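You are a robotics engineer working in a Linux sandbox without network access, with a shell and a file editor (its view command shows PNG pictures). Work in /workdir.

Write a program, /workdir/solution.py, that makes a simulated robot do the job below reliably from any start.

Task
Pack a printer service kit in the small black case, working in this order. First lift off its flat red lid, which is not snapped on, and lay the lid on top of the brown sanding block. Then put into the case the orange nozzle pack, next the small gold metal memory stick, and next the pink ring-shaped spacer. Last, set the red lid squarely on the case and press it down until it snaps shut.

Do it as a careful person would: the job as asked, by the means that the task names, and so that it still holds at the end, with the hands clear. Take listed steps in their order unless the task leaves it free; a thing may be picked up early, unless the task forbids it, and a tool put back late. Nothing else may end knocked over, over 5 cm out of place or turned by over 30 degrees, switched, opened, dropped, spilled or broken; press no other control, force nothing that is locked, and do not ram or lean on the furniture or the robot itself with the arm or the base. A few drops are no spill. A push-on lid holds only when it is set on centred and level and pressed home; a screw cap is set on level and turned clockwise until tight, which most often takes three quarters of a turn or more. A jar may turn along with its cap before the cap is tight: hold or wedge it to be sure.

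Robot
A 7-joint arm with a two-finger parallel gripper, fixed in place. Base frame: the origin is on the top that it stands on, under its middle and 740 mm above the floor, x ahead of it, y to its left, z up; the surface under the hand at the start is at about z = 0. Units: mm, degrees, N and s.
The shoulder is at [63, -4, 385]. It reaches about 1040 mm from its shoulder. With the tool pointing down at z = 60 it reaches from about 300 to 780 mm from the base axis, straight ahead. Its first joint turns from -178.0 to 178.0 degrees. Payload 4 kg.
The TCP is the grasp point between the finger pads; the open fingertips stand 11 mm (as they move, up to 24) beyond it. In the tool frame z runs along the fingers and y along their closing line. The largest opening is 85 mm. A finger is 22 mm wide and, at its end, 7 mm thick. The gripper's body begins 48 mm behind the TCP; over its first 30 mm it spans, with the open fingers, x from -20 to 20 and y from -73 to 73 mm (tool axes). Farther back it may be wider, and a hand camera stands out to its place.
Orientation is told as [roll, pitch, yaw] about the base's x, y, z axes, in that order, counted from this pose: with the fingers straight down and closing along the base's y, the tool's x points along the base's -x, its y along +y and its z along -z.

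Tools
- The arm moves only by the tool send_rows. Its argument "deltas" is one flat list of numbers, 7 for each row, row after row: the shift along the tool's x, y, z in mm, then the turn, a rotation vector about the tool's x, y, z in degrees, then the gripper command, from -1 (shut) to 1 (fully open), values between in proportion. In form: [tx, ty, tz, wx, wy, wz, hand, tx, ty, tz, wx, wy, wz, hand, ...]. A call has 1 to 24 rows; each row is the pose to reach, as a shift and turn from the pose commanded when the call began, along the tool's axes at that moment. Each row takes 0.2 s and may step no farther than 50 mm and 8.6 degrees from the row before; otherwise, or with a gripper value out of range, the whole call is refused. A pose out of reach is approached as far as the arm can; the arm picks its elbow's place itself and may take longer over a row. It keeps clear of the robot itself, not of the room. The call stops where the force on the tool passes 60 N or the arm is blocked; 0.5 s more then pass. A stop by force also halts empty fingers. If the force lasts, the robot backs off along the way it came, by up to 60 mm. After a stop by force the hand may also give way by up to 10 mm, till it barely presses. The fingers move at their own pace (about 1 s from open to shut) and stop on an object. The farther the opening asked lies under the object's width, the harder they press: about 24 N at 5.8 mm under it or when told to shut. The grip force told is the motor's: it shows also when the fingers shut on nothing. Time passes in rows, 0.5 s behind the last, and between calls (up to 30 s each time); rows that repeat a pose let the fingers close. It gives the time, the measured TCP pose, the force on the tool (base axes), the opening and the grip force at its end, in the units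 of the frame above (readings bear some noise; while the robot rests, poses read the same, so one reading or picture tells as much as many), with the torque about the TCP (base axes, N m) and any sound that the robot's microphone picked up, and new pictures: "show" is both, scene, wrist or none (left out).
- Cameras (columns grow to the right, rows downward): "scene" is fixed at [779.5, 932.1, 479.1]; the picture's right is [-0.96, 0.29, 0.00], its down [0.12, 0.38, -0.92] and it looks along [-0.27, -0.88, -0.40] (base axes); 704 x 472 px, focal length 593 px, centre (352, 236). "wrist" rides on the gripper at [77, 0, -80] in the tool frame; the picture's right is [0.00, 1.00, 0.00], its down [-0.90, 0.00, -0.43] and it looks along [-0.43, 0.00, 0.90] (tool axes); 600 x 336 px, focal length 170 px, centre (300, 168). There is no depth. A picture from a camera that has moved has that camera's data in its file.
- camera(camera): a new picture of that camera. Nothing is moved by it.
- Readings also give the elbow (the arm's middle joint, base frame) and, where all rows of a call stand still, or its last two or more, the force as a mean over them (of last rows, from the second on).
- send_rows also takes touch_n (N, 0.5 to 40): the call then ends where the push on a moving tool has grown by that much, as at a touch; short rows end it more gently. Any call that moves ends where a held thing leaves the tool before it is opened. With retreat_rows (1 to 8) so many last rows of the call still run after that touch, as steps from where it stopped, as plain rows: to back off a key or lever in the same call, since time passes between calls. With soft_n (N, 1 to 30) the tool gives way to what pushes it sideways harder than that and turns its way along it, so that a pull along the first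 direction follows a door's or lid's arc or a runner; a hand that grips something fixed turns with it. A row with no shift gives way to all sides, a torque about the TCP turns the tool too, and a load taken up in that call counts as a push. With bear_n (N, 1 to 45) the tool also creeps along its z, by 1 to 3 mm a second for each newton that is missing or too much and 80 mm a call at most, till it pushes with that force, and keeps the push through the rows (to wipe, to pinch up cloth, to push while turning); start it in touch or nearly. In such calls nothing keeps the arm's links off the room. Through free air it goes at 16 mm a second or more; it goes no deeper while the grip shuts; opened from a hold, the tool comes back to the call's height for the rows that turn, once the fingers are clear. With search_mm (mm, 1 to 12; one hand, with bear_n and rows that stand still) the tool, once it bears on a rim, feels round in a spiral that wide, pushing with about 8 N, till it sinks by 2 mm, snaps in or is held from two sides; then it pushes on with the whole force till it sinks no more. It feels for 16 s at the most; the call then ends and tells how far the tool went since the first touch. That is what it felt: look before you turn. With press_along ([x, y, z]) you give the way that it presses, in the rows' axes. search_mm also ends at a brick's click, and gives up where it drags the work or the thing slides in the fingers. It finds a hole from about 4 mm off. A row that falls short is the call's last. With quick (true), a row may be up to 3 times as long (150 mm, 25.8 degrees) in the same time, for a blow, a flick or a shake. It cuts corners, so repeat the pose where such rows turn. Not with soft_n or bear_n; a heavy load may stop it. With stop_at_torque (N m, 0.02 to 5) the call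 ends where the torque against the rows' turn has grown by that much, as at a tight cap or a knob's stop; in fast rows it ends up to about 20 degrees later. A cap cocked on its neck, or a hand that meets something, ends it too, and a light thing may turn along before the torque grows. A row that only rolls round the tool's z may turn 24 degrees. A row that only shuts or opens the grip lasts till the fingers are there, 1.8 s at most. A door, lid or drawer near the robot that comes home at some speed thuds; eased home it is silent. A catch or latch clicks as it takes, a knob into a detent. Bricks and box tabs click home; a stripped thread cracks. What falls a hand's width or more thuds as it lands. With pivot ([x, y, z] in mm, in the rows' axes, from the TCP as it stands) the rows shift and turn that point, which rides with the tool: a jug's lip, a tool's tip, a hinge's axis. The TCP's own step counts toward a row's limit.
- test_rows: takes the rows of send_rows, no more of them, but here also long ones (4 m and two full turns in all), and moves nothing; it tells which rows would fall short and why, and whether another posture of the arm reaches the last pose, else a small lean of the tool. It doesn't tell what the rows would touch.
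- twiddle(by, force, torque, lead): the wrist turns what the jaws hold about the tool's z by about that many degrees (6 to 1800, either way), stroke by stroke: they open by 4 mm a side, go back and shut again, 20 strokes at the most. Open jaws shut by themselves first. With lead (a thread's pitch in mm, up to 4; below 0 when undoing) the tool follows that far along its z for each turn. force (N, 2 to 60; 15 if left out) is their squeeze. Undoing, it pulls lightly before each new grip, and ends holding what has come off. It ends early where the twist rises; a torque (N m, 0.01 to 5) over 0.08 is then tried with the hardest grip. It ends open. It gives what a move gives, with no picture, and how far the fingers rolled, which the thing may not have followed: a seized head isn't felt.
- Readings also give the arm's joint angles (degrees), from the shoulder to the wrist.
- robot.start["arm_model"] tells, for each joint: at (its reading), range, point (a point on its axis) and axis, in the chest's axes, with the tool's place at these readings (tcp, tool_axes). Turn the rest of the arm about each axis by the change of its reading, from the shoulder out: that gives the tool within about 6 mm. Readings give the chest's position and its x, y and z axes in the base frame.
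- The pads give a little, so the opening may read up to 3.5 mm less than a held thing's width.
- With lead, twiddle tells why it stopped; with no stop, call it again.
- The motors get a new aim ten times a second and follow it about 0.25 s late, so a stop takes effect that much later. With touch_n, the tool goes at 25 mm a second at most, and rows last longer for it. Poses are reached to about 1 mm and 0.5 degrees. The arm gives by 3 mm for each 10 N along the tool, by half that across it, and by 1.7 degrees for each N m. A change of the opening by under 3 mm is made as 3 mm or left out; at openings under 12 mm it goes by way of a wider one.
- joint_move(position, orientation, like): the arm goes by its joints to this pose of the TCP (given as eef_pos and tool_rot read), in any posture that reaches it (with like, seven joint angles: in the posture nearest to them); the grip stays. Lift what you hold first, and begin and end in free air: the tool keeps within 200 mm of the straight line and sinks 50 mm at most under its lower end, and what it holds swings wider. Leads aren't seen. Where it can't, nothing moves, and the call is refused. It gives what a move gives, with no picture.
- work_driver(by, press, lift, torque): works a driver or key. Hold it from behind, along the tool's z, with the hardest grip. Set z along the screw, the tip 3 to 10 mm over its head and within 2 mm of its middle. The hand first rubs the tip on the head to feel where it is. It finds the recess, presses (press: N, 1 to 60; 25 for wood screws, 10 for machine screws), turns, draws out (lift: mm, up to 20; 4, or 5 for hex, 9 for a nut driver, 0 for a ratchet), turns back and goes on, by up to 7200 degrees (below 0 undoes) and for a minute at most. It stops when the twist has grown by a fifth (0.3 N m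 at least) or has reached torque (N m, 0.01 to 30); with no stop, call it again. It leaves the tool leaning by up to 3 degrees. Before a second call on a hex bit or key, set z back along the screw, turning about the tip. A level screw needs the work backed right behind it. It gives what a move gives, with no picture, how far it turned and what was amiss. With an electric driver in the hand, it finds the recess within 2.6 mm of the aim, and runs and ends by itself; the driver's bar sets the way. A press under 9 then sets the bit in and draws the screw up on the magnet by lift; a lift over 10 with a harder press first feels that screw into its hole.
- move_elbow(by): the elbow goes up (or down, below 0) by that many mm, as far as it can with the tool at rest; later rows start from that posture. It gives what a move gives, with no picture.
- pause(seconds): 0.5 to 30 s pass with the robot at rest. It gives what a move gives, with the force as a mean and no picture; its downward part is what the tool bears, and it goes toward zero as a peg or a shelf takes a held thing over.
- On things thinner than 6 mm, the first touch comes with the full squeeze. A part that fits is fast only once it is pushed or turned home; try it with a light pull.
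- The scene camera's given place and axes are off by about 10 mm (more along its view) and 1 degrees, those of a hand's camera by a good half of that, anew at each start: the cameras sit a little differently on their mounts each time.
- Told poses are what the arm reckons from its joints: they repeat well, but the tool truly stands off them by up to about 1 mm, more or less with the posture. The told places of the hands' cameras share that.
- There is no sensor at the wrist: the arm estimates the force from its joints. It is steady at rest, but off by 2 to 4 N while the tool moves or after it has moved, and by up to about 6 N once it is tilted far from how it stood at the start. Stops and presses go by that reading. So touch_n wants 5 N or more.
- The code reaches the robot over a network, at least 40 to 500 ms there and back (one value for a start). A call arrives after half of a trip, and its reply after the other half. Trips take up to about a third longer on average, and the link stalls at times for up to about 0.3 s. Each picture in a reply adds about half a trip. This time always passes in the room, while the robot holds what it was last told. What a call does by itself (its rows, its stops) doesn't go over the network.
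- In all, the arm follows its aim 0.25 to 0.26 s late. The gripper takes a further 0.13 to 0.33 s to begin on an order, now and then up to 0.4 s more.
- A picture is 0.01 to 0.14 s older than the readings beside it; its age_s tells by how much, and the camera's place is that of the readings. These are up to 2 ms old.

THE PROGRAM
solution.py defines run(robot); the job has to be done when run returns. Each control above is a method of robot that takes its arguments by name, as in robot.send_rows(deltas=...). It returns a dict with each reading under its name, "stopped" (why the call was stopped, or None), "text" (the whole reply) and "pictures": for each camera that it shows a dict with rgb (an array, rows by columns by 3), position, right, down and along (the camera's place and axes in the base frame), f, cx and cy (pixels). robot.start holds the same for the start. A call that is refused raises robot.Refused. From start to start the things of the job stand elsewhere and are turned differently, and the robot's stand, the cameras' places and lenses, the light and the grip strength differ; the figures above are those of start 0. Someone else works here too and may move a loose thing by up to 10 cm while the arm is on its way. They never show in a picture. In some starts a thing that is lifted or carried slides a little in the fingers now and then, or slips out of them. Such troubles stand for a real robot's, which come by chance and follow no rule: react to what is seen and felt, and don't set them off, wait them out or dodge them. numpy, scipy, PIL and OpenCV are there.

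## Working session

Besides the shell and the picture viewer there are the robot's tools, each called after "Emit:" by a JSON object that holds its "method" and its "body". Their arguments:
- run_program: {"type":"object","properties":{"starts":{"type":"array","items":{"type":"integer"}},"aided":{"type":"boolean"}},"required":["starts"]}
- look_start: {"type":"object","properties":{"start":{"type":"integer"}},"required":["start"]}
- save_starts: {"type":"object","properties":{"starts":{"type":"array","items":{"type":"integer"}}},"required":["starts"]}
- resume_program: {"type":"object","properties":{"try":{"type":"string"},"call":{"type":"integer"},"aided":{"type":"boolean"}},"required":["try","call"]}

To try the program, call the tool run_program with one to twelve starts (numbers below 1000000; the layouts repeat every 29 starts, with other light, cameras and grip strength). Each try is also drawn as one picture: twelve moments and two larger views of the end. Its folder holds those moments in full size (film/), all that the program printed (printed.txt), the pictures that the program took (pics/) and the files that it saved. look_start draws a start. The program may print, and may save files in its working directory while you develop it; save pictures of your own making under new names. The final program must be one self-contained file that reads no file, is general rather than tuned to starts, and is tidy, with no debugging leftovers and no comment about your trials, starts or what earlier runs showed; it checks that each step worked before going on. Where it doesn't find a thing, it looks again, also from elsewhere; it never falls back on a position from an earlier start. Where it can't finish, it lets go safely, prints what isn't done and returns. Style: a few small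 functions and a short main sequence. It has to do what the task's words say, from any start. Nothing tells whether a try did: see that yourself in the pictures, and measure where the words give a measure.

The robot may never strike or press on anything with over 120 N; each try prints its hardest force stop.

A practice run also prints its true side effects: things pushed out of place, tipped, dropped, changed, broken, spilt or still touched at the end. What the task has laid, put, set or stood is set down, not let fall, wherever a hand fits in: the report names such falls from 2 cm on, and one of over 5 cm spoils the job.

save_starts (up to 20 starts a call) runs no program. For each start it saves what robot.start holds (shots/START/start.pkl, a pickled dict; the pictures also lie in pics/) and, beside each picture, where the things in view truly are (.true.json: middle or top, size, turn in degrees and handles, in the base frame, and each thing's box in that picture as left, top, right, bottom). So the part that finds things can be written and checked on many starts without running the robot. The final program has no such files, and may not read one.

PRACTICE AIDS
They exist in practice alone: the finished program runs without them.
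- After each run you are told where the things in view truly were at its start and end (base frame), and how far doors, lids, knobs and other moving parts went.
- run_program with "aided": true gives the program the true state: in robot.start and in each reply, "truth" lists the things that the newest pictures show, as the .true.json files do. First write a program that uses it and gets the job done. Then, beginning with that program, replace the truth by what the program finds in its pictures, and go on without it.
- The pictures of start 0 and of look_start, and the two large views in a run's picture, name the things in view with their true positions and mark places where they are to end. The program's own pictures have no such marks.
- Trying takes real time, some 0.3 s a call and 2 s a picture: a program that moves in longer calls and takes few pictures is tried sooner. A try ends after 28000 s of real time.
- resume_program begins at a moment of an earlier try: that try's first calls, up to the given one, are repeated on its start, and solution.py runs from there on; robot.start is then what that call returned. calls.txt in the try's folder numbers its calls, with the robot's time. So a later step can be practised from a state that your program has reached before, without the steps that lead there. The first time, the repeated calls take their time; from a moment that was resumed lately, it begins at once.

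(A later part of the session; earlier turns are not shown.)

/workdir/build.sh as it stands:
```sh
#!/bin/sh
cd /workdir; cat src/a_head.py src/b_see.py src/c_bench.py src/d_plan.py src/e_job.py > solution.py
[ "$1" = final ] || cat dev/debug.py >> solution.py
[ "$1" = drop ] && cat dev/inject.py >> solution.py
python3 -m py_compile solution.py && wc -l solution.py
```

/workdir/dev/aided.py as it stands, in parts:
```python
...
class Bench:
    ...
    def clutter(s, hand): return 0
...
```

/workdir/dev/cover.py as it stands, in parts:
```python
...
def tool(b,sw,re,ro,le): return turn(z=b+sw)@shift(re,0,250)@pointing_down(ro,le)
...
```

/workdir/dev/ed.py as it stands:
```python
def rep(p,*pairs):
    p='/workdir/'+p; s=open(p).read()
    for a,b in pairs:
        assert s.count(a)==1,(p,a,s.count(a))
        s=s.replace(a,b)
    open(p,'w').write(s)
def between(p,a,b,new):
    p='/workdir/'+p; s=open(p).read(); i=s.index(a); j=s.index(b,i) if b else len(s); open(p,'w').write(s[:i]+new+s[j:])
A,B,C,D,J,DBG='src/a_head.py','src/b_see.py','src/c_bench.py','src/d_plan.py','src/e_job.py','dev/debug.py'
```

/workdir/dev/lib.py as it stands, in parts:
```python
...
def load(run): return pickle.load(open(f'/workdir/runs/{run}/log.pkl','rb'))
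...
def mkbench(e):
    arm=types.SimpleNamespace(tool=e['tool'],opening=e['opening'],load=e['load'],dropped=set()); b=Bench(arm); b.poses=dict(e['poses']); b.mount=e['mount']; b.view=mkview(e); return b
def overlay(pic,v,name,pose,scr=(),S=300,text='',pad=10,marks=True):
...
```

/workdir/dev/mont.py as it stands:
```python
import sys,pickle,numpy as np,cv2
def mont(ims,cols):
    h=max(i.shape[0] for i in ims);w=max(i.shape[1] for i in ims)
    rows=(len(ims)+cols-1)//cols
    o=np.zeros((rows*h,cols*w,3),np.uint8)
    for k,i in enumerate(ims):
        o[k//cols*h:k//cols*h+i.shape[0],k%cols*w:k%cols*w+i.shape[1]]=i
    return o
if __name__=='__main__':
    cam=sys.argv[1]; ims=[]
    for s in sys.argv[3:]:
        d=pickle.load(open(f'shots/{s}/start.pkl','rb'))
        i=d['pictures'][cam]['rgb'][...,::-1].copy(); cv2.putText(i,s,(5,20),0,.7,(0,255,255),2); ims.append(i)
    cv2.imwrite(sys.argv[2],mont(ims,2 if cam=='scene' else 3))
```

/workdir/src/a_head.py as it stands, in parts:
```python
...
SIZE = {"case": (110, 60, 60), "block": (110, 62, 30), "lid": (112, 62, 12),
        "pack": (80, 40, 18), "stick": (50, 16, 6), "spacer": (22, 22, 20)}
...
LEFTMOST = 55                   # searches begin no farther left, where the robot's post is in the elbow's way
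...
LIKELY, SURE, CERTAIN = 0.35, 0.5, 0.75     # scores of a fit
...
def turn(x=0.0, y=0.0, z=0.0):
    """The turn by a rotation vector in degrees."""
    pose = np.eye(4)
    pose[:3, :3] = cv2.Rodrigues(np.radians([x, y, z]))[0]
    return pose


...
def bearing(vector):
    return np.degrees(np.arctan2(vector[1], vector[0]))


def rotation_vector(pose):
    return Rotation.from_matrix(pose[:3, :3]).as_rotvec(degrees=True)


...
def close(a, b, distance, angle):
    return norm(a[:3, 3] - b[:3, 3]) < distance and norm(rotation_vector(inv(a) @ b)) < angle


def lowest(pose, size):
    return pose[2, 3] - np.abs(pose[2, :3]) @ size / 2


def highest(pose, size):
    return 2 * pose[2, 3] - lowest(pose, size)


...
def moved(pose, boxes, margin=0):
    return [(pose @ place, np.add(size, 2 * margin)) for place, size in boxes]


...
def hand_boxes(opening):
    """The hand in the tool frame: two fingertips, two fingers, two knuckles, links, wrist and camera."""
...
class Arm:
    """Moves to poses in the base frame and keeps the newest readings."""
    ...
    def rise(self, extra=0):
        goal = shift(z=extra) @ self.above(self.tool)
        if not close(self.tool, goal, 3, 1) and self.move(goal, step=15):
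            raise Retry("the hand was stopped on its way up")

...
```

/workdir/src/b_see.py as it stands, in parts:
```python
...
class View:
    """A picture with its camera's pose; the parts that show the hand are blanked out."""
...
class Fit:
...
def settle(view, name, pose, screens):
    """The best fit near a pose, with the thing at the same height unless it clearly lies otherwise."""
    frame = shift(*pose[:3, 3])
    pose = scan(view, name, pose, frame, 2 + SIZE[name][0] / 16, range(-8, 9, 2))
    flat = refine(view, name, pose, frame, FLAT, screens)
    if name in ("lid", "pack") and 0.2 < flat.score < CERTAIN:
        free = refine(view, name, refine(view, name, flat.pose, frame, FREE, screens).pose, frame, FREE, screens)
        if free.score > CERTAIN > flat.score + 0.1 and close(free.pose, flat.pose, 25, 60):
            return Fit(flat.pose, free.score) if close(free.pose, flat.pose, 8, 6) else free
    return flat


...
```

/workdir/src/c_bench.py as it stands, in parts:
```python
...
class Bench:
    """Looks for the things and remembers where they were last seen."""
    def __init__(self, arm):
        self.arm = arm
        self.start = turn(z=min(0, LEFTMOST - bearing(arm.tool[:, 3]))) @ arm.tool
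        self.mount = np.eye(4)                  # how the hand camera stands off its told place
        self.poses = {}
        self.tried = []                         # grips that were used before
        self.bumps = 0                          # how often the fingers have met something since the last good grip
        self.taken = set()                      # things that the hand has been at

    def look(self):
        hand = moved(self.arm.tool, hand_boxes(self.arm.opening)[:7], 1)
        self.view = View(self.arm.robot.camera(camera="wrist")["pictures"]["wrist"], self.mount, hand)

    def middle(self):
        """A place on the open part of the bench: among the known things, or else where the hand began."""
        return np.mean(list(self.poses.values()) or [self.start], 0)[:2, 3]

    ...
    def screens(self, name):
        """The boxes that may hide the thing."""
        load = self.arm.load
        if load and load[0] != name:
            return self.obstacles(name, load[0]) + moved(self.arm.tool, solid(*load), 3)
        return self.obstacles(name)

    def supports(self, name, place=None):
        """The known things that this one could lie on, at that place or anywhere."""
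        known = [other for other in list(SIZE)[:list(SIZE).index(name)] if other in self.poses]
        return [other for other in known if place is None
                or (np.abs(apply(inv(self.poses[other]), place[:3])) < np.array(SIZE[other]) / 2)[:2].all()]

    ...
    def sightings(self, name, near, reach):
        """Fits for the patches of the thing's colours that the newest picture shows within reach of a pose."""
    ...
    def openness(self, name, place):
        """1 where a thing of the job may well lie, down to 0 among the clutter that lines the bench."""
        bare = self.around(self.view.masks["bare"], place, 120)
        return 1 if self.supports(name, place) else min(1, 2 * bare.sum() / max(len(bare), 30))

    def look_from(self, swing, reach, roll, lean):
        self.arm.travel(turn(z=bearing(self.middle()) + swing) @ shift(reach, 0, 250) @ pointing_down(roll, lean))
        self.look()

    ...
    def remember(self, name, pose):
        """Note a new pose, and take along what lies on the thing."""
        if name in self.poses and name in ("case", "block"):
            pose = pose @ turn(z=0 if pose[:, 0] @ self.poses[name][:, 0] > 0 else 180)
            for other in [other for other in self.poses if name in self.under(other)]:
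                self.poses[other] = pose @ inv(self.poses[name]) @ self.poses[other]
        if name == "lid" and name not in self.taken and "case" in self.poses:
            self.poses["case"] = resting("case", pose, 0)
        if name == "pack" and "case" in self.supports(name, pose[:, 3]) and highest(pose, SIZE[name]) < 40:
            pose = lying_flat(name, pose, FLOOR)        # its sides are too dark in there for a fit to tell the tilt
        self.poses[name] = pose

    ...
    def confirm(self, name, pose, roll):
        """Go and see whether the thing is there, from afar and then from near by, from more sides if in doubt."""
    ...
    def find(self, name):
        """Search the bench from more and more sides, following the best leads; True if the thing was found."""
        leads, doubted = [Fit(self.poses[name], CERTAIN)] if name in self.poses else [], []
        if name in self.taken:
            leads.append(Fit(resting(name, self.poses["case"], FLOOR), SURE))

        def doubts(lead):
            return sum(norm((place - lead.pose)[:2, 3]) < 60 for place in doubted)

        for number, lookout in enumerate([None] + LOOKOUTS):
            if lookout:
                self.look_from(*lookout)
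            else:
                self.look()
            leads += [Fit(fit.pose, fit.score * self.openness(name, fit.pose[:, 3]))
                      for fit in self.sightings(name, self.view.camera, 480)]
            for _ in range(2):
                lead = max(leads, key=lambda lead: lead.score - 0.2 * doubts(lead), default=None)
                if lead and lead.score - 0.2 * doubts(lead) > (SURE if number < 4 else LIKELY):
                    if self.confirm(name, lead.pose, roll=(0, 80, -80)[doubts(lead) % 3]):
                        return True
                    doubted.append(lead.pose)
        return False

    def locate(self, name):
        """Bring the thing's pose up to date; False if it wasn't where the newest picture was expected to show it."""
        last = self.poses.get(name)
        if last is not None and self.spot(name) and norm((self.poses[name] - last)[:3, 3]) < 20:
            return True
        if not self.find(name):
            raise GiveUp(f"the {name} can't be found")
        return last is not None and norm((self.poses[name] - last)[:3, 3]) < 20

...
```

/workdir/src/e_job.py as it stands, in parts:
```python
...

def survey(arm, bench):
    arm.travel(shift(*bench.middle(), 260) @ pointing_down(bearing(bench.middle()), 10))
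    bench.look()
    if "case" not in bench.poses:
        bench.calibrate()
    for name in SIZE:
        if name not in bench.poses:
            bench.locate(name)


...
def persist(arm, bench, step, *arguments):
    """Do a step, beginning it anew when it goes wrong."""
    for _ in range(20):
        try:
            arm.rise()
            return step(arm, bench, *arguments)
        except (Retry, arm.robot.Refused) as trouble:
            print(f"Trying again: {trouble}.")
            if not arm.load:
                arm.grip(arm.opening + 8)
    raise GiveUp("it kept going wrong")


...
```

```bash
cd /workdir; cat > dev/starts.py <<'EOF'
import sys; sys.path.insert(0,'/workdir/dev')
from lib import *
import multiprocessing
def work(n):
    s=pickle.load(open(f'/workdir/shots/{n}/start.pkl','rb'))
    T=json.load(open(f'/workdir/shots/{n}/pics/000_scene.true.json')); T=T['things'] if isinstance(T,dict) else T
    T={t['name']:t for t in T}
    arm=Arm(types.SimpleNamespace(start=s)); b=Bench(arm)
    lid=np.array(T['fuse case lid']['centre']) if 'fuse case lid' in T else np.full(3,np.nan)
    out=dict(n=n,tcp=arm.tool[:3,3],joints=arm.joints,lid=lid,rot=s['tool_rot'],cam=np.array(s['pictures']['scene']['position']),along=np.array(s['pictures']['scene']['along']),T=T)
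    for cam in ('wrist','scene'):
        b.view=View(s['pictures'][cam],np.eye(4),moved(arm.tool,hand_boxes(arm.opening)[:7],1))
        t=time.process_time()
        fits=sorted(b.sightings('lid',arm.tool,700),key=lambda f:-f.score)
        out[cam]=[(round(float(f.score),2),round(norm(f.pose[:2,3]-lid[:2])),round(float(b.openness('lid',f.pose[:,3])),2)) for f in fits[:3]]
        out[cam+'t']=time.process_time()-t
    return out
if __name__=='__main__':
    with multiprocessing.Pool(2) as P: R=P.map(work,sorted(map(int,os.listdir('/workdir/shots'))),1)
    pickle.dump(R,open('/tmp/starts.pkl','wb'))
EOF
OMP_NUM_THREADS=1 python3 dev/starts.py; python3 - <<'EOF'
import pickle,numpy as np
R=pickle.load(open('/tmp/starts.pkl','rb'))
b=lambda v:np.degrees(np.arctan2(v[1],v[0]))
for r in sorted(R,key=lambda r:b(r['tcp'])-b(r['cam']))[:14]+sorted(R,key=lambda r:b(r['tcp'])-b(r['cam']))[-8:]:
    print(r['n'],r['tcp'].round(),'b',round(b(r['tcp'])),'lid',r['lid'][:2],np.round(b(r['lid'])),'cam',round(b(r['cam'])),r['joints'].round().astype(int),r['wrist'][:2],r['scene'][:2])
for cam in ('wrist','scene'):
    print(cam,'miss',[(r['n'],r[cam][:2]) for r in R if not r[cam] or r[cam][0][1]>50 or r[cam][0][0]<.5])
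    print('false max',max([f for r in R for f in r[cam] if f[1]>90],default=0), 'time',np.mean([r[cam+'t'] for r in R]))
print(np.percentile([np.hypot(*r['tcp'][:2]) for r in R],[0,50,100]),np.percentile([r['tcp'][2] for r in R],[0,50,100]),np.abs([r['rot'] for r in R]).max(0))
EOF
```

```text
1042 [580. -73. 291.] b -7 lid [489. 208.] 23.0 cam 135 [  20   42   52   81  -33   73 -146] [(0.81, 11, 0.89)] [(0.35, 64, 0.96), (0.23, 430, 0.01)]
1026 [ 532. -110.  299.] b -12 lid [407. 157.] 21.0 cam 120 [  18   36   52   89  -30   69 -141] [(0.82, 8, 1.0), (0.34, 538, 0.33)] [(0.9, 20, 0.86), (0.46, 558, 0.21)]
1021 [541. -51. 318.] b -5 lid [449. 362.] 39.0 cam 123 [  22   33   46   88  -24   70 -153] [(0.99, 2, 1.0)] [(0.95, 19, 1.0), (0.24, 549, 0.25)]
9 [ 466. -128.  333.] b -15 lid [575. 199.] 19.0 cam 108 [  21   26   56   98  -24   69 -138] [(0.89, 10, 0.71), (0.31, 620, 0.49)] [(0.53, 24, 0.86), (0.38, 465, 0.62)]
1 [453.  83. 353.] b 10 lid [363. 228.] 32.0 cam 124 [-34  32 -70  97  31  74 137] [(0.89, 4, 1.0), (0.36, 402, 0.9)] [(0.81, 10, 0.82), (0.22, 535, 0.21)]
13 [539. -71. 360.] b -7 lid [397. 232.] 30.0 cam 105 [  21   31   49   83  -23   77 -151] [(0.88, 1, 1.0), (0.3, 591, 0.21)] [(0.95, 8, 1.0), (0.47, 372, 0.66)]
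2 [433. 238. 294.] b 29 lid [388. 207.] 28.0 cam 134 [ 15  27 -25  96  13  60 136] [(0.73, 2, 1.0), (0.39, 365, 0.82)] [(0.92, 15, 0.74), (0.36, 738, 0.46)]
1007 [549. -61. 311.] b -6 lid [449. 361.] 39.0 cam 96 [  24   36   53   86  -30   72 -147] [(0.87, 11, 0.97)] [(0.95, 43, 1.0), (0.56, 437, 0.63)]
1030 [554. 254. 319.] b 25 lid [449. 281.] 32.0 cam 125 [ 12  40 -29  69  19  75 140] [(0.99, 7, 1.0)] [(0.38, 544, 0.16), (0.33, 40, 0.91)]
1000 [512.  84. 378.] b 9 lid [378. 184.] 26.0 cam 107 [-28  40 -73  83  38  85 136] [(0.88, 10, 1.0), (0.41, 500, 0.42)] [(0.96, 5, 0.96), (0.53, 280, 0.45)]
35 [541.  54. 343.] b 6 lid [449. 362.] 39.0 cam 103 [-24  37 -54  82  30  76 149] [(0.73, 12, 1.0), (0.31, 661, 0.26)] [(0.45, 688, 0.37), (0.4, 22, 1.0)]
5 [487.  32. 321.] b 4 lid [381. 246.] 33.0 cam 94 [-38  38 -69  95  37  73 141] [(0.93, 7, 0.92), (0.32, 544, 0.43)] [(0.58, 369, 0.73), (0.4, 632, 0.2)]
38 [ 547. -152.  284.] b -16 lid [575. 199.] 19.0 cam 74 [   8   38   44   85  -28   68 -140] [(0.67, 12, 0.78)] [(0.95, 7, 1.0), (0.6, 617, 0.36)]
28 [429. 164. 363.] b 21 lid [405. 219.] 28.0 cam 110 [ -7  20 -42  95  15  70 142] [(0.88, 2, 1.0), (0.19, 556, 0.57)] [(0.63, 20, 1.0), (0.48, 327, 0.26)]
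1010 [275. 399. 280.] b 55 lid [399. 344.] 41.0 cam 7 [ 56  27  -8  96   4  57 114] [(0.9, 5, 1.0), (0.6, 455, 0.74)] [(0.93, 20, 0.88)]
1023 [ 325. -419.  311.] b -52 lid [ 247. -525.] -65.0 cam -101 [ -56   30    3   85   -2   66 -121] [(0.93, 4, 1.0)] [(0.66, 18, 0.8), (0.0, 478, 0.59)]
1041 [195. 375. 321.] b 63 lid [552. 217.] 21.0 cam 10 [ 67  18  -4 102   2  60 108] [(0.77, 13, 0.89), (0.47, 575, 0.43)] [(0.43, 61, 0.73), (0.3, 432, 0.64)]
3 [438.  88. 381.] b 11 lid [ 443. -104.] -13.0 cam -41 [-35  27 -71  96  26  76 140] [(0.95, 10, 1.0)] [(0.82, 8, 1.0), (0.2, 409, 0.74)]
17 [186. 438. 346.] b 67 lid [378. 235.] 32.0 cam 9 [ 72  23  -3  89   2  68 105] [(0.79, 3, 1.0), (0.32, 363, 0.69)] [(0.44, 33, 0.96), (0.21, 392, 0.81)]
1003 [164. 446. 337.] b 70 lid [378. 235.] 32.0 cam 7 [ 71  24  -8  89   3  67 100] [(0.35, 352, 0.72)] [(0.33, 28, 0.9), (0.33, 423, 0.84)]
1050 [236. 382. 331.] b 58 lid [449. 362.] 39.0 cam -9 [ 61  20  -6  97   2  63 113] [(0.9, 8, 1.0), (0.61, 637, 0.53)] [(0.81, 22, 1.0), (0.36, 711, 0.0)]
1019 [452. 302. 381.] b 34 lid [ 417. -105.] -14.0 cam -60 [ 29  27 -14  76   6  77 137] [(0.77, 13, 0.91)] [(0.99, 15, 0.74)]
wrist miss [(1003, [(0.35, 352, 0.72)]), (1012, [(0.42, 413, 0.59)]), (1013, [(0.3, 330, 0.64)]), (1016, [(0.49, 340, 0.62)]), (1027, [(0.39, 438, 0.38), (0.36, 438, 0.39)]), (1043, [(0.54, 560, 0.38), (0.38, 8, 1.0)]), (1056, [(0.35, 449, 0.46)])]
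false max (0.65, 620, 0.46) time 0.23442696844999986
scene miss [(0, [(0.48, 330, 0.77), (0.41, 71, 0.71)]), (4, [(0.51, 181, 0.43), (0.44, 444, 0.12)]), (5, [(0.58, 369, 0.73), (0.4, 632, 0.2)]), (11, [(0.49, 54, 0.89), (0.41, 358, 0.47)]), (17, [(0.44, 33, 0.96), (0.21, 392, 0.81)]), (18, [(0.49, 29, 0.84)]), (19, [(0.55, 269, 0.58), (0.32, 551, 0.34)]), (26, [(0.47, 385, 0.64), (0.41, 59, 0.93)]), (35, [(0.45, 688, 0.37), (0.4, 22, 1.0)]), (36, [(0.31, 53, 0.99), (0.24, 459, 0.54)]), (37, [(0.66, 536, 0.19), (0.57, 323, 0.33)]), (241, [(0.56, 251, 0.56), (0.42, 38, 0.75)]), (1002, [(0.53, 461, 0.73), (0.43, 595, 0.32)]), (1003, [(0.33, 28, 0.9), (0.33, 423, 0.84)]), (1015, [(0.49, 36, 0.51), (0.42, 342, 0.48)]), (1022, [(0.59, 541, 0.53), (0.54, 325, 0.66)]), (1028, [(0.65, 355, 0.59), (0.54, 36, 0.98)]), (1030, [(0.38, 544, 0.16), (0.33, 40, 0.91)]), (1034, [(0.68, 53, 0.69), (0.33, 328, 0.4)]), (1037, [(0.38, 39, 0.86)]), (1039, [(0.88, 56, 0.92), (0.32, 671, 0.56)]), (1041, [(0.43, 61, 0.73), (0.3, 432, 0.64)]), (1042, [(0.35, 64, 0.96), (0.23, 430, 0.01)]), (1044, [(0.43, 41, 0.4), (0.37, 163, 0.34)]), (1047, [(0.64, 378, 0.28), (0.4, 49, 1.0)]), (1053, [(0.44, 24, 0.92), (0.32, 316, 0.82)])]
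false max (0.66, 536, 0.19) time 0.3759468252700002
[423.07111695 498.81011013 609.68327843] [271.  332.2 381.5] [0.2 0.2 0.3]
```

```bash
cd /workdir; python3 - <<'EOF'
import pickle,numpy as np
R=pickle.load(open('/tmp/starts.pkl','rb'))
for cam in ('wrist','scene'):
    print(cam,'false',np.sort([f[0]*f[2] for r in R for f in r[cam] if f[1]>90])[-5:].round(2),'true>.5',sum(any(f[0]*f[2]>.5 and f[1]<90 for f in r[cam]) for r in R))
b=lambda v:np.degrees(np.arctan2(v[1],v[0]))
for r in R:
    if not any(f[0]*f[2]>.5 for f in r['wrist']): print(r['n'],round(b(r['tcp'])),np.round(b(r['lid'])),r['wrist'],r['scene'])
EOF
python3 - <<'EOF'
import sys; sys.path.insert(0,'/workdir/dev')
from lib import *
L=load('041_start237'); e=L[36]; b=mkbench(e); b.taken={'pack','lid'}
near=L[36]['poses']['pack']; print(near.round(2)); bad=L[37]['poses']['pack']; print(bad.round(2), highest(bad,SIZE['pack']), lowest(bad,SIZE['pack']))
f=settle(b.view,'pack',near,b.screens('pack')); print('settle',f.score,f.pose[:3,3])
fits=sorted(b.sightings('pack',near,170),key=lambda f:-f.score)
print([(round(f.score,2),f.pose[:3,3].round(),rotation_vector(f.pose).round()) for f in fits[:6]])
ims=[overlay(e['pic'],b.view,'pack',p,b.screens('pack'),S=450,pad=50) for p in (f.pose,bad)]+[overlay(e['pic'],b.view,'pack',bad,S=450,pad=50,marks=False)]
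cv2.imwrite('/tmp/o.png',np.hstack(ims))
EOF
```

```text
wrist false [0.37 0.38 0.4  0.44 0.48] true>.5 91
scene false [0.42 0.44 0.46 0.47 0.51] true>.5 74
1003 70 32.0 [(0.35, 352, 0.72)] [(0.33, 28, 0.9), (0.33, 423, 0.84), (0.33, 423, 0.84)]
1012 63 21.0 [(0.42, 413, 0.59)] [(0.83, 21, 1.0), (0.66, 331, 0.66)]
1013 71 23.0 [(0.3, 330, 0.64)] [(0.6, 26, 1.0), (0.45, 374, 0.39)]
1016 73 32.0 [(0.49, 340, 0.62)] [(0.81, 18, 0.99), (0.49, 310, 0.48)]
1027 72 29.0 [(0.39, 438, 0.38), (0.36, 438, 0.39)] [(0.95, 6, 1.0), (0.49, 401, 0.33)]
1037 -71 -36.0 [(0.89, 20, 0.52), (0.47, 527, 0.4)] [(0.38, 39, 0.86)]
1043 -6 28.0 [(0.54, 560, 0.38), (0.38, 8, 1.0)] [(0.56, 26, 1.0), (0.38, 416, 0.65), (0.27, 461, 0.62)]
1044 -28 4.0 [(0.75, 12, 0.6), (0.33, 530, 0.5)] [(0.43, 41, 0.4), (0.37, 163, 0.34), (0.27, 427, 0.28)]
1056 67 29.0 [(0.35, 449, 0.46)] [(0.96, 17, 1.0), (0.56, 392, 0.41)]
[[ 1.0000e+00  1.0000e-02  0.0000e+00  3.6910e+02]
 [-1.0000e-02  1.0000e+00  0.0000e+00  2.4526e+02]
 [ 0.0000e+00  0.0000e+00  1.0000e+00  1.3000e+01]
 [ 0.0000e+00  0.0000e+00  0.0000e+00  1.0000e+00]]
[[ 1.0000e+00  0.0000e+00 -2.0000e-02  3.9065e+02]
 [-0.0000e+00  1.0000e+00  4.0000e-02  2.5677e+02]
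 [ 2.0000e-02 -4.0000e-02  1.0000e+00  4.6900e+01]
 [ 0.0000e+00  0.0000e+00  0.0000e+00  1.0000e+00]] 57.5133660679485 36.27793724187294
settle 0.6527160874315561 [367.35685255 245.10933083  13.        ]
[(np.float64(0.88), array([391., 257.,  47.]), array([-2., -1., -0.])), (np.float64(0.65), array([367., 245.,  13.]), array([  0.,   0., 180.])), (np.float64(0.65), array([367., 245.,  13.]), array([ 0.,  0., -0.])), (np.float64(0.51), array([398., 262.,  80.]), array([90., -1., -1.])), (np.float64(0.46), array([399., 259.,  85.]), array([ 0., 25., -1.])), (np.float64(0.41), array([378., 258.,  69.]), array([0., 0., 1.]))]
```

View /tmp/o.png

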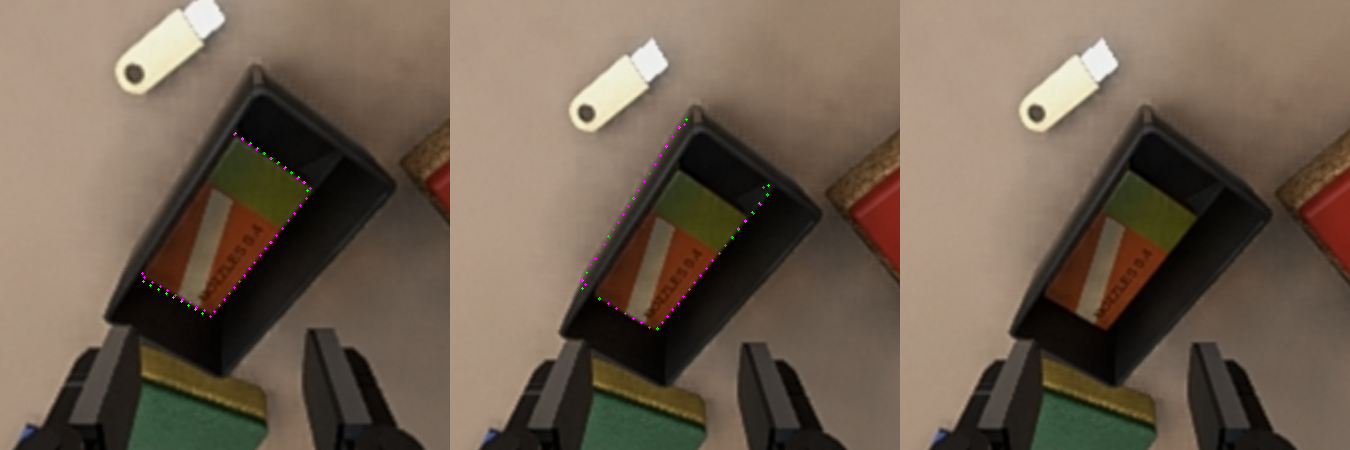

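```bash
cd /workdir; python3 - <<'EOF'
import sys; sys.path.insert(0,'dev')
from ed import *
rep(B,('''        if free.score > CERTAIN > flat.score + 0.1 and close(free.pose, flat.pose, 25, 60):
''','''        sunk = lowest(pose, SIZE[name]) - lowest(free.pose, SIZE[name])
        if free.score > CERTAIN > flat.score + 0.1 and close(free.pose, flat.pose, 25, 60) and sunk < 10:
'''))
rep(C,('''        self.start = turn(z=min(0, LEFTMOST - bearing(arm.tool[:, 3]))) @ arm.tool
''','''        self.start = arm.tool                   # where the search begins
'''),('''or else where the hand began."""''','''or else where the search began."""'''),
('''and "case" in self.supports(name, pose[:, 3]) and highest(pose, SIZE[name]) < 40:
''','''and "case" in self.supports(name, pose[:, 3]) and pose[2, 3] < 40 and pose[2, 2] > 0.93:
'''),
('''    def look_from(self, swing''','''    def leads(self, name):
        """The sightings in the newest picture, counting for less among the clutter."""
        return [Fit(fit.pose, fit.score * self.openness(name, fit.pose[:, 3]))
                for fit in self.sightings(name, self.view.camera, 480)]

    def swing_out(self):
        """Swing the arm as it stands toward the lid, since there may be no room to turn the hand where it is."""
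        self.look()
        lead = max([Fit(self.arm.tool, LIKELY + 0.1), *self.leads("lid")], key=lambda lead: lead.score)
        swing = min(bearing(lead.pose[:, 3]), LEFTMOST) - bearing(self.arm.tool[:, 3])
        self.start = turn(z=swing) @ self.arm.tool
        self.arm.swing(self.start, self.arm.joints + swing * np.eye(7)[0])

    def look_from(self, swing'''),
('''            leads += [Fit(fit.pose, fit.score * self.openness(name, fit.pose[:, 3]))
                      for fit in self.sightings(name, self.view.camera, 480)]
''','''            leads += self.leads(name)
'''),
('''    def locate(self, name):''','''    def review(self, roll):
        """Measure the known things anew, in case one of them isn't as it is remembered."""
        for name in [name for name in SIZE if name in self.poses]:
            self.confirm(name, self.poses[name], roll)

    def locate(self, name):'''))
rep(J,('''def survey(arm, bench):
''','''def survey(arm, bench):
    if not bench.poses:
        bench.swing_out()
'''),('''    for _ in range(20):
        try:
            arm.rise()
''','''    for attempt in range(1, 21):
        try:
            arm.rise()
            if attempt % 5 == 0 and not arm.load:
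                bench.review(roll=80 if attempt % 2 else -80)
'''))
EOF
python3 - <<'EOF'
import pickle,numpy as np
R=pickle.load(open('/tmp/starts.pkl','rb'))
b=lambda v:np.degrees(np.arctan2(v[1],v[0]))
# bench frame: the sponge and the tweezers fix it
for r in R:
    T=r['T']
    if 'steel tweezers' in T:
        a=T['steel tweezers']['yaw']-166; a=(a+180)%360-180
        c,s=np.cos(np.radians(a)),np.sin(np.radians(a)); M=np.array([[c,s],[-s,c]])
        p=M@(r['tcp'][:2]-np.array(T['steel tweezers']['centre'][:2]))+(434,-30)
        r['p']=p; r['a']=a
for r in sorted([r for r in R if 'p' in r],key=lambda r:r['p'][1])[:14]: print(r['n'],round(r['a']),r['p'].round(),round(r['tcp'][2]),round(b(r['tcp'])),round(b(r['lid'])),r['wrist'][:2],r['scene'][:1])
EOF
```

```text
1044 0 [ 406. -165.] 318 -28 4 [(0.75, 12, 0.6), (0.33, 530, 0.5)] [(0.43, 41, 0.4)]
1037 -45 [ 412. -154.] 346 -71 -36 [(0.89, 20, 0.52), (0.47, 527, 0.4)] [(0.38, 39, 0.86)]
36 0 [ 526. -138.] 282 -15 21 [(0.82, 3, 0.84)] [(0.31, 53, 0.99)]
9 0 [ 466. -128.] 333 -15 19 [(0.89, 10, 0.71), (0.31, 620, 0.49)] [(0.53, 24, 0.86)]
1042 0 [ 580. -123.] 291 -7 23 [(0.81, 11, 0.89)] [(0.35, 64, 0.96)]
1058 0 [ 540. -114.] 296 -7 26 [(0.72, 3, 1.0)] [(0.74, 24, 1.0)]
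1007 0 [ 549. -111.] 311 -6 39 [(0.87, 11, 0.97)] [(0.95, 43, 1.0)]
1021 0 [ 541. -101.] 318 -5 39 [(0.99, 2, 1.0)] [(0.95, 19, 1.0)]
1045 0 [536. -90.] 325 -10 32 [(0.82, 6, 1.0)] [(0.93, 31, 0.82)]
13 0 [539. -71.] 360 -7 30 [(0.88, 1, 1.0), (0.3, 591, 0.21)] [(0.95, 8, 1.0)]
6 0 [553. -65.] 336 -2 39 [(0.94, 2, 1.0)] [(0.96, 7, 1.0)]
1026 0 [532. -60.] 299 -12 21 [(0.82, 8, 1.0), (0.34, 538, 0.33)] [(0.9, 20, 0.86)]
1043 0 [497. -54.] 345 -6 28 [(0.54, 560, 0.38), (0.38, 8, 1.0)] [(0.56, 26, 1.0)]
12 0 [534. -50.] 319 -11 29 [(0.94, 10, 1.0)] [(0.83, 21, 1.0)]
```

```bash
cd /workdir; python3 - <<'EOF'
import sys; sys.path.insert(0,'dev')
from ed import *
rep(C,('''Fit(self.arm.tool, LIKELY + 0.1)''','''Fit(self.arm.tool, LIKELY)'''),
('''        swing = min(bearing(lead.pose[:, 3]), LEFTMOST) - bearing(self.arm.tool[:, 3])
''','''        swing = np.clip(min(bearing(lead.pose[:, 3]), LEFTMOST) - bearing(self.arm.tool[:, 3]), -40, 40)
'''))
EOF
./build.sh; awk 'length>120{print FILENAME": "FNR}' src/*.py
```

```text
1224 solution.py
```

Emit:
{"method": "run_program", "body": {"starts": [241,237,1044,1037,1003,1043,1013,1019]}}

```text
start 241: the program ran to its end; ended at 280 s after 143 calls; force stops 0; side effects: none; picture: runs/045_start241/film.png
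truly, at the start (base frame, mm): fuse case lid middle [575.0, 199.0, 67.0], turned 90.0 degrees; sanding block middle [424.0, 96.0, 15.0], turned 44.0 degrees; nozzle pack middle [721.0, 356.0, 9.0], turned 139.0 degrees; fuse case middle [575.0, 198.0, 30.0], turned 90.0 degrees; metal memory stick middle [368.0, 260.0, 3.0], turned -103.0 degrees; pink printed spacer middle [569.0, 284.0, 10.0], turned 169.0 degrees; masking tape middle [390.0, -380.0, 433.0], turned 180.0 degrees; orange filament spool middle [610.0, -380.0, 453.0], turned -140.0 degrees; insulating tape middle [280.0, -320.0, 430.0], turned 180.0 degrees; cross screwdriver middle [480.0, -170.0, 15.0], turned -178.0 degrees; parts bin middle [465.0, -335.0, 63.0], turned 180.0 degrees; grey printed bracket middle [490.0, -102.0, 18.0], turned -32.0 degrees; blue printed gear middle [585.0, -100.0, 10.0], turned 79.0 degrees; screw bin middle [630.0, -335.0, 63.0], turned 180.0 degrees; hex key middle [670.0, -165.0, 3.0], turned -175.0 degrees; pink printed cube middle [588.0, -38.0, 13.0], turned 116.0 degrees
truly, at the end (base frame, mm): fuse case lid middle [578.0, 198.0, 67.0], turned 90.0 degrees; sanding block middle [424.0, 96.0, 15.0], turned 44.0 degrees; fuse case middle [578.0, 198.0, 30.0], turned 90.0 degrees; stuck first layer middle [751.0, 140.0, 9.0], turned 180.0 degrees; spare build plate middle [751.0, 140.0, 3.0], turned 180.0 degrees; pink printed cube middle [588.0, -38.0, 13.0], turned 116.0 degrees; ruler middle [750.0, 35.0, 2.0], turned 180.0 degrees; green printed cube middle [710.0, -15.0, 13.0], turned -143.0 degrees; steel tweezers middle [434.0, -30.0, 4.0], turned 166.0 degrees; tweezer leaf middle [437.0, -36.0, 4.0], turned to -0.0 degrees (shut 0.0, open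 4.0); blue printed hook middle [651.0, -73.0, 8.0], turned -106.0 degrees; blue printed gear middle [585.0, -100.0, 10.0], turned 79.0 degrees; grey printed bracket middle [490.0, -102.0, 18.0], turned -32.0 degrees; orange printed gear middle [765.0, -50.0, 10.0], turned 180.0 degrees; sponge middle [250.0, 150.0, 16.0]; orange printed star middle [818.0, -19.0, 6.0], turned 153.0 degrees
truly, parts that move: tweezer leaf turns from 0 (shut) to 4 (open) degrees: -0 at the start, -0 to -0 on the way, -0 at the end
end 280 snapped True cpu 21

start 237: the program ran to its end; ended at 298 s after 172 calls; force stops 0; side effects: none; picture: runs/045_start237/film.png
truly, at the start (base frame, mm): fuse case lid middle [381.0, 246.0, 67.0], turned 0.0 degrees; sanding block middle [458.0, 137.0, 15.0], turned 79.0 degrees; nozzle pack middle [810.0, 345.0, 9.0], turned 21.0 degrees; fuse case middle [381.0, 246.0, 30.0], turned 0.0 degrees; metal memory stick middle [420.0, 306.0, 3.0], turned -21.0 degrees; pink printed spacer middle [480.0, 518.0, 10.0], turned -161.0 degrees; sponge middle [250.0, 200.0, 16.0]
truly, at the end (base frame, mm): fuse case lid middle [381.0, 246.0, 67.0], turned 0.0 degrees; sanding block middle [458.0, 137.0, 15.0], turned 79.0 degrees; fuse case middle [380.0, 245.0, 30.0], turned 0.0 degrees; sponge middle [250.0, 200.0, 16.0]; tweezer leaf middle [437.0, 14.0, 4.0], turned to -0.0 degrees (shut 0.0, open 4.0); steel tweezers middle [434.0, 20.0, 4.0], turned 166.0 degrees; grey printed bracket middle [490.0, -52.0, 18.0], turned -32.0 degrees; pink printed cube middle [588.0, 12.0, 13.0], turned 116.0 degrees; wire brush middle [300.0, -68.0, 20.0], turned -179.0 degrees; blue printed gear middle [585.0, -50.0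, 10.0], turned 79.0 degrees; stuck first layer middle [750.0, 190.0, 9.0], turned 180.0 degrees; spare build plate middle [750.0, 190.0, 3.0], turned 180.0 degrees; cross screwdriver middle [480.0, -120.0, 15.0], turned -178.0 degrees; microfibre cloth middle [23.0, 105.0, 3.0], its own corners [[174.0, 272.0, 3.0], [-142.0, 255.0, 4.0], [-128.0, -61.0, 3.0], [190.0, -46.0, 5.0]], 100% lying open; blue printed hook middle [651.0, -23.0, 8.0], turned -106.0 degrees; green printed cube middle [710.0, 35.0, 13.0], turned -143.0 degrees
truly, parts that move: tweezer leaf turns from 0 (shut) to 4 (open) degrees: -0 at the start, -0 to -0 on the way, -0 at the end
187 LAID stick True [595. 366. 105.] [34. 63.  1. 57. -1. 59. -2.]
187 RETRY the stick had to be moved first
Trying again: the stick had to be moved first.
end 298 snapped True cpu 24

start 1044: the program ran to its end; ended at 375 s after 162 calls; force stops 0; side effects: none; picture: runs/045_start1044/film.png
truly, at the start (base frame, mm): fuse case lid middle [525.0, 41.0, 67.0], turned 84.0 degrees; sanding block middle [407.0, 170.0, 15.0], turned 138.0 degrees; nozzle pack middle [810.0, 228.0, 9.0], turned 35.0 degrees; fuse case middle [525.0, 40.0, 30.0], turned 84.0 degrees; metal memory stick middle [355.0, 53.0, 3.0], turned -91.0 degrees; pink printed spacer middle [647.0, 414.0, 10.0], turned -1.0 degrees; masking tape middle [390.0, -430.0, 433.0], turned 180.0 degrees; cross screwdriver middle [480.0, -220.0, 15.0], turned -178.0 degrees; orange filament spool middle [610.0, -430.0, 453.0], turned -140.0 degrees; grey printed bracket middle [490.0, -152.0, 18.0], turned -32.0 degrees; wire brush middle [300.0, -168.0, 20.0], turned -179.0 degrees; parts bin middle [465.0, -385.0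, 63.0], turned 180.0 degrees; tweezer leaf middle [437.0, -86.0, 4.0], turned to -0.0 degrees (shut 0.0, open 4.0); pliers middle [259.0, -262.0, 8.0], turned 180.0 degrees; steel tweezers middle [434.0, -80.0, 4.0], turned 166.0 degrees; lid middle [270.0, -400.0, 59.0], turned 180.0 degrees
truly, at the end (base frame, mm): fuse case lid middle [526.0, 40.0, 67.0], turned 83.0 degrees; sanding block middle [407.0, 170.0, 15.0], turned 138.0 degrees; fuse case middle [526.0, 41.0, 30.0], turned 84.0 degrees; pink printed cube middle [588.0, -88.0, 13.0], turned 116.0 degrees; steel tweezers middle [434.0, -80.0, 4.0], turned 166.0 degrees; tweezer leaf middle [437.0, -86.0, 4.0], turned to -0.0 degrees (shut 0.0, open 4.0); grey printed bracket middle [490.0, -152.0, 18.0], turned -32.0 degrees; blue printed gear middle [585.0, -150.0, 10.0], turned 79.0 degrees; green printed cube middle [710.0, -65.0, 13.0], turned -143.0 degrees; blue printed hook middle [651.0, -123.0, 8.0], turned -106.0 degrees; stuck first layer middle [750.0, 90.0, 9.0], turned 180.0 degrees; spare build plate middle [750.0, 90.0, 3.0], turned 180.0 degrees; ruler middle [750.0, -15.0, 2.0], turned 180.0 degrees; cross screwdriver middle [480.0, -220.0, 15.0], turned -178.0 degrees; white printed spacer middle [698.0, -166.0, 10.0], turned 42.0 degrees; orange printed gear middle [765.0, -100.0, 10.0], turned 180.0 degrees
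truly, parts that move: tweezer leaf turns from 0 (shut) to 4 (open) degrees: -0 at the start, -0 to -0 on the way, -0 at the end
207 RETRY the fingers missed the stick
Trying again: the fingers missed the stick.
235 RETRY the stick has moved
Trying again: the stick has moved.
end 374 snapped True cpu 24

start 1037: the program ran to its end; ended at 270 s after 156 calls; force stops 0; side effects: none; picture: runs/045_start1037/film.png
truly, at the start (base frame, mm): fuse case lid middle [430.0, -313.0, 67.0], turned 155.0 degrees; sanding block middle [166.0, -221.0, 15.0], turned 116.0 degrees; nozzle pack middle [654.0, -118.0, 9.0], turned 50.0 degrees; fuse case middle [430.0, -313.0, 30.0], turned 155.0 degrees; metal memory stick middle [226.0, 208.0, 3.0], turned -7.0 degrees; pink printed spacer middle [514.0, -265.0, 10.0], turned -5.0 degrees; cross screwdriver middle [184.0, -495.0, 15.0], turned 137.0 degrees; grey printed bracket middle [239.0, -454.0, 18.0], turned -77.0 degrees; wire brush middle [93.0, -331.0, 20.0], turned 136.0 degrees; parts bin middle [57.0, -601.0, 63.0], turned 135.0 degrees; tweezer leaf middle [249.0, -370.0, 4.0], turned to -0.0 degrees (shut 0.0, open 4.0); steel tweezers middle [250.0, -363.0, 4.0], turned 121.0 degrees; pliers middle [-2.0, -369.0, 8.0], turned 135.0 degrees; lid middle [-92.0, -474.0, 59.0], turned 135.0 degrees; blue printed gear middle [308.0, -520.0, 10.0], turned 34.0 degrees; pink printed cube middle [354.0, -478.0, 13.0], turned 71.0 degrees
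truly, at the end (base frame, mm): fuse case lid middle [430.0, -314.0, 67.0], turned 155.0 degrees; sanding block middle [166.0, -221.0, 15.0], turned 116.0 degrees; fuse case middle [431.0, -314.0, 30.0], turned 155.0 degrees; pink printed cube middle [354.0, -478.0, 13.0], turned 71.0 degrees; steel tweezers middle [250.0, -363.0, 4.0], turned 121.0 degrees; tweezer leaf middle [249.0, -370.0, 4.0], turned to -0.0 degrees (shut 0.0, open 4.0); spare build plate middle [594.0, -467.0, 3.0], turned 135.0 degrees; green printed cube middle [456.0, -548.0, 13.0], turned 172.0 degrees; grey printed bracket middle [239.0, -454.0, 18.0], turned -77.0 degrees; blue printed gear middle [308.0, -520.0, 10.0], turned 34.0 degrees; blue printed hook middle [373.0, -547.0, 8.0], turned -151.0 degrees; ruler middle [520.0, -541.0, 2.0], turned 135.0 degrees; sponge middle [247.0, -106.0, 16.0]; white printed spacer middle [376.0, -611.0, 10.0], turned -3.0 degrees; orange printed gear middle [470.0, -612.0, 10.0], turned 135.0 degrees; cross screwdriver middle [184.0, -495.0, 15.0], turned 137.0 degrees
truly, parts that move: tweezer leaf turns from 0 (shut) to 4 (open) degrees: -0 at the start, -0 to -0 on the way, -0 at the end; sliding caliper jaw slides from 0 (shut) to 150 (open) mm: 21 at the start, 21 to 21 on the way, 21 at the end
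end 270 snapped True cpu 27

start 1003: the program ran to its end; ended at 269 s after 144 calls; force stops 0; side effects: none; picture: runs/045_start1003/film.png
truly, at the start (base frame, mm): fuse case lid middle [378.0, 235.0, 67.0], turned 43.0 degrees; sanding block middle [415.0, 87.0, 15.0], turned 95.0 degrees; nozzle pack middle [517.0, 104.0, 9.0], turned -169.0 degrees; fuse case middle [378.0, 235.0, 30.0], turned 43.0 degrees; metal memory stick middle [140.0, 326.0, 3.0], turned -94.0 degrees; pink printed spacer middle [152.0, 425.0, 10.0], turned 105.0 degrees; sponge middle [250.0, 150.0, 16.0]
truly, at the end (base frame, mm): fuse case lid middle [376.0, 234.0, 67.0], turned 43.0 degrees; sanding block middle [415.0, 87.0, 15.0], turned 95.0 degrees; fuse case middle [377.0, 235.0, 30.0], turned 43.0 degrees; sponge middle [250.0, 150.0, 16.0]; tweezer leaf middle [437.0, -36.0, 4.0], turned to -0.0 degrees (shut 0.0, open 4.0); steel tweezers middle [434.0, -30.0, 4.0], turned 166.0 degrees; pink printed cube middle [588.0, -38.0, 13.0], turned 116.0 degrees; grey printed bracket middle [490.0, -102.0, 18.0], turned -32.0 degrees; wire brush middle [300.0, -118.0, 20.0], turned -179.0 degrees; spare build plate middle [750.0, 140.0, 3.0], turned 180.0 degrees; blue printed gear middle [585.0, -100.0, 10.0], turned 79.0 degrees; microfibre cloth middle [23.0, 55.0, 3.0], its own corners [[174.0, 222.0, 3.0], [-142.0, 205.0, 4.0], [-128.0, -111.0, 3.0], [190.0, -96.0, 5.0]], 100% lying open; green printed cube middle [710.0, -15.0, 13.0], turned -143.0 degrees
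truly, parts that move: tweezer leaf turns from 0 (shut) to 4 (open) degrees: -0 at the start, -0 to -0 on the way, -0 at the end
end 268 snapped True cpu 21

start 1043: the program ran to its end; ended at 278 s after 150 calls; force stops 0; side effects: none; picture: runs/045_start1043/film.png
truly, at the start (base frame, mm): fuse case lid middle [405.0, 219.0, 67.0], turned 138.0 degrees; sanding block middle [526.0, 69.0, 15.0], turned 24.0 degrees; nozzle pack middle [772.0, 401.0, 9.0], turned -8.0 degrees; fuse case middle [406.0, 219.0, 30.0], turned 138.0 degrees; metal memory stick middle [210.0, 430.0, 3.0], turned 26.0 degrees; pink printed spacer middle [276.0, 380.0, 10.0], turned -160.0 degrees; grey printed bracket middle [490.0, -102.0, 18.0], turned -32.0 degrees; steel tweezers middle [434.0, -30.0, 4.0], turned 166.0 degrees; pink printed cube middle [588.0, -38.0, 13.0], turned 116.0 degrees; tweezer leaf middle [437.0, -36.0, 4.0], turned to -0.0 degrees (shut 0.0, open 4.0); cross screwdriver middle [480.0, -170.0, 15.0], turned -178.0 degrees; blue printed gear middle [585.0, -100.0, 10.0], turned 79.0 degrees; blue printed hook middle [651.0, -73.0, 8.0], turned -106.0 degrees; hex key middle [670.0, -165.0, 3.0], turned -175.0 degrees; white printed spacer middle [698.0, -116.0, 10.0], turned 42.0 degrees; green printed cube middle [710.0, -15.0, 13.0], turned -143.0 degrees
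truly, at the end (base frame, mm): fuse case lid middle [406.0, 220.0, 66.0], turned 139.0 degrees; sanding block middle [527.0, 69.0, 15.0], turned 24.0 degrees; fuse case middle [406.0, 220.0, 30.0], turned 138.0 degrees; sponge middle [250.0, 150.0, 16.0]; steel tweezers middle [434.0, -30.0, 4.0], turned 166.0 degrees; tweezer leaf middle [437.0, -36.0, 4.0], turned to -0.0 degrees (shut 0.0, open 4.0); pink printed cube middle [588.0, -38.0, 13.0], turned 116.0 degrees; grey printed bracket middle [490.0, -102.0, 18.0], turned -32.0 degrees; stuck first layer middle [750.0, 140.0, 9.0], turned 180.0 degrees; spare build plate middle [750.0, 140.0, 3.0], turned 180.0 degrees; wire brush middle [300.0, -118.0, 20.0], turned -179.0 degrees; blue printed gear middle [585.0, -100.0, 10.0], turned 79.0 degrees; green printed cube middle [710.0, -15.0, 13.0], turned -143.0 degrees; blue printed hook middle [651.0, -73.0, 8.0], turned -106.0 degrees; ruler middle [750.0, 35.0, 2.0], turned 180.0 degrees; cross screwdriver middle [480.0, -170.0, 15.0], turned -178.0 degrees
truly, parts that move: tweezer leaf turns from 0 (shut) to 4 (open) degrees: -0 at the start, -0 to -0 on the way, -0 at the end
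end 278 snapped True cpu 20

start 1013: the program ran to its end; ended at 348 s after 182 calls; force stops 0; side effects: none; picture: runs/045_start1013/film.png
truly, at the start (base frame, mm): fuse case lid middle [489.0, 208.0, 67.0], turned 163.0 degrees; sanding block middle [346.0, 141.0, 15.0], turned 84.0 degrees; nozzle pack middle [543.0, 384.0, 9.0], turned 101.0 degrees; fuse case middle [490.0, 208.0, 30.0], turned 163.0 degrees; metal memory stick middle [430.0, 473.0, 3.0], turned -37.0 degrees; pink printed spacer middle [301.0, 453.0, 10.0], turned 1.0 degrees; sponge middle [250.0, 200.0, 16.0]
truly, at the end (base frame, mm): fuse case lid middle [489.0, 208.0, 67.0], turned 164.0 degrees; sanding block middle [346.0, 141.0, 15.0], turned 84.0 degrees; fuse case middle [488.0, 208.0, 30.0], turned 163.0 degrees; steel tweezers middle [434.0, 20.0, 4.0], turned 166.0 degrees; tweezer leaf middle [437.0, 14.0, 4.0], turned to -0.0 degrees (shut 0.0, open 4.0); pink printed cube middle [588.0, 12.0, 13.0], turned 116.0 degrees; sponge middle [250.0, 200.0, 16.0]; grey printed bracket middle [490.0, -52.0, 18.0], turned -32.0 degrees; stuck first layer middle [750.0, 190.0, 9.0], turned 180.0 degrees; spare build plate middle [750.0, 190.0, 3.0], turned 180.0 degrees; blue printed gear middle [585.0, -50.0, 10.0], turned 79.0 degrees; green printed cube middle [710.0, 35.0, 13.0], turned -143.0 degrees; blue printed hook middle [651.0, -23.0, 8.0], turned -106.0 degrees; ruler middle [750.0, 85.0, 2.0], turned 180.0 degrees; cross screwdriver middle [480.0, -120.0, 15.0], turned -178.0 degrees; white printed spacer middle [698.0, -66.0, 10.0], turned 42.0 degrees
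truly, parts that move: tweezer leaf turns from 0 (shut) to 4 (open) degrees: -0 at the start, -0 to -0 on the way, -0 at the end
52 RETRY the views of the lid don't agree
Trying again: the views of the lid don't agree.
220 RETRY the fingers missed the stick
Trying again: the fingers missed the stick.
244 RETRY the stick has moved
Trying again: the stick has moved.
end 348 snapped True cpu 29

start 1019: the program ran to its end; ended at 300 s after 146 calls; force stops 0; side effects: none; picture: runs/045_start1019/film.png
truly, at the start (base frame, mm): fuse case lid middle [417.0, -105.0, 67.0], turned -132.0 degrees; sanding block middle [503.0, -193.0, 15.0], turned 156.0 degrees; nozzle pack middle [721.0, -103.0, 9.0], turned 86.0 degrees; fuse case middle [417.0, -104.0, 30.0], turned -132.0 degrees; metal memory stick middle [275.0, 95.0, 3.0], turned 110.0 degrees; pink printed spacer middle [595.0, -50.0, 10.0], turned 112.0 degrees
truly, at the end (base frame, mm): fuse case lid middle [417.0, -104.0, 67.0], turned -132.0 degrees; sanding block middle [503.0, -193.0, 15.0], turned 156.0 degrees; fuse case middle [417.0, -104.0, 30.0], turned -132.0 degrees; sponge middle [283.0, -71.0, 16.0]; tweezer leaf middle [284.0, -334.0, 4.0], turned to -0.0 degrees (shut 0.0, open 4.0); steel tweezers middle [285.0, -328.0, 4.0], turned 121.0 degrees; grey printed bracket middle [274.0, -419.0, 18.0], turned -77.0 degrees; wire brush middle [129.0, -296.0, 20.0], turned 136.0 degrees; microfibre cloth middle [55.0, 22.0, 3.0], its own corners [[280.0, 35.0, 3.0], [45.0, 245.0, 4.0], [-169.0, 12.0, 3.0], [66.0, -203.0, 5.0]], 100% lying open; blue printed gear middle [343.0, -484.0, 10.0], turned 34.0 degrees; stuck first layer middle [629.0, -431.0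, 9.0], turned 135.0 degrees; spare build plate middle [629.0, -431.0, 3.0], turned 135.0 degrees; cross screwdriver middle [219.0, -460.0, 15.0], turned 137.0 degrees; green printed cube middle [491.0, -513.0, 13.0], turned 172.0 degrees
truly, parts that move: tweezer leaf turns from 0 (shut) to 4 (open) degrees: -0 at the start, -0 to -0 on the way, -0 at the end
end 299 snapped True cpu 23
```

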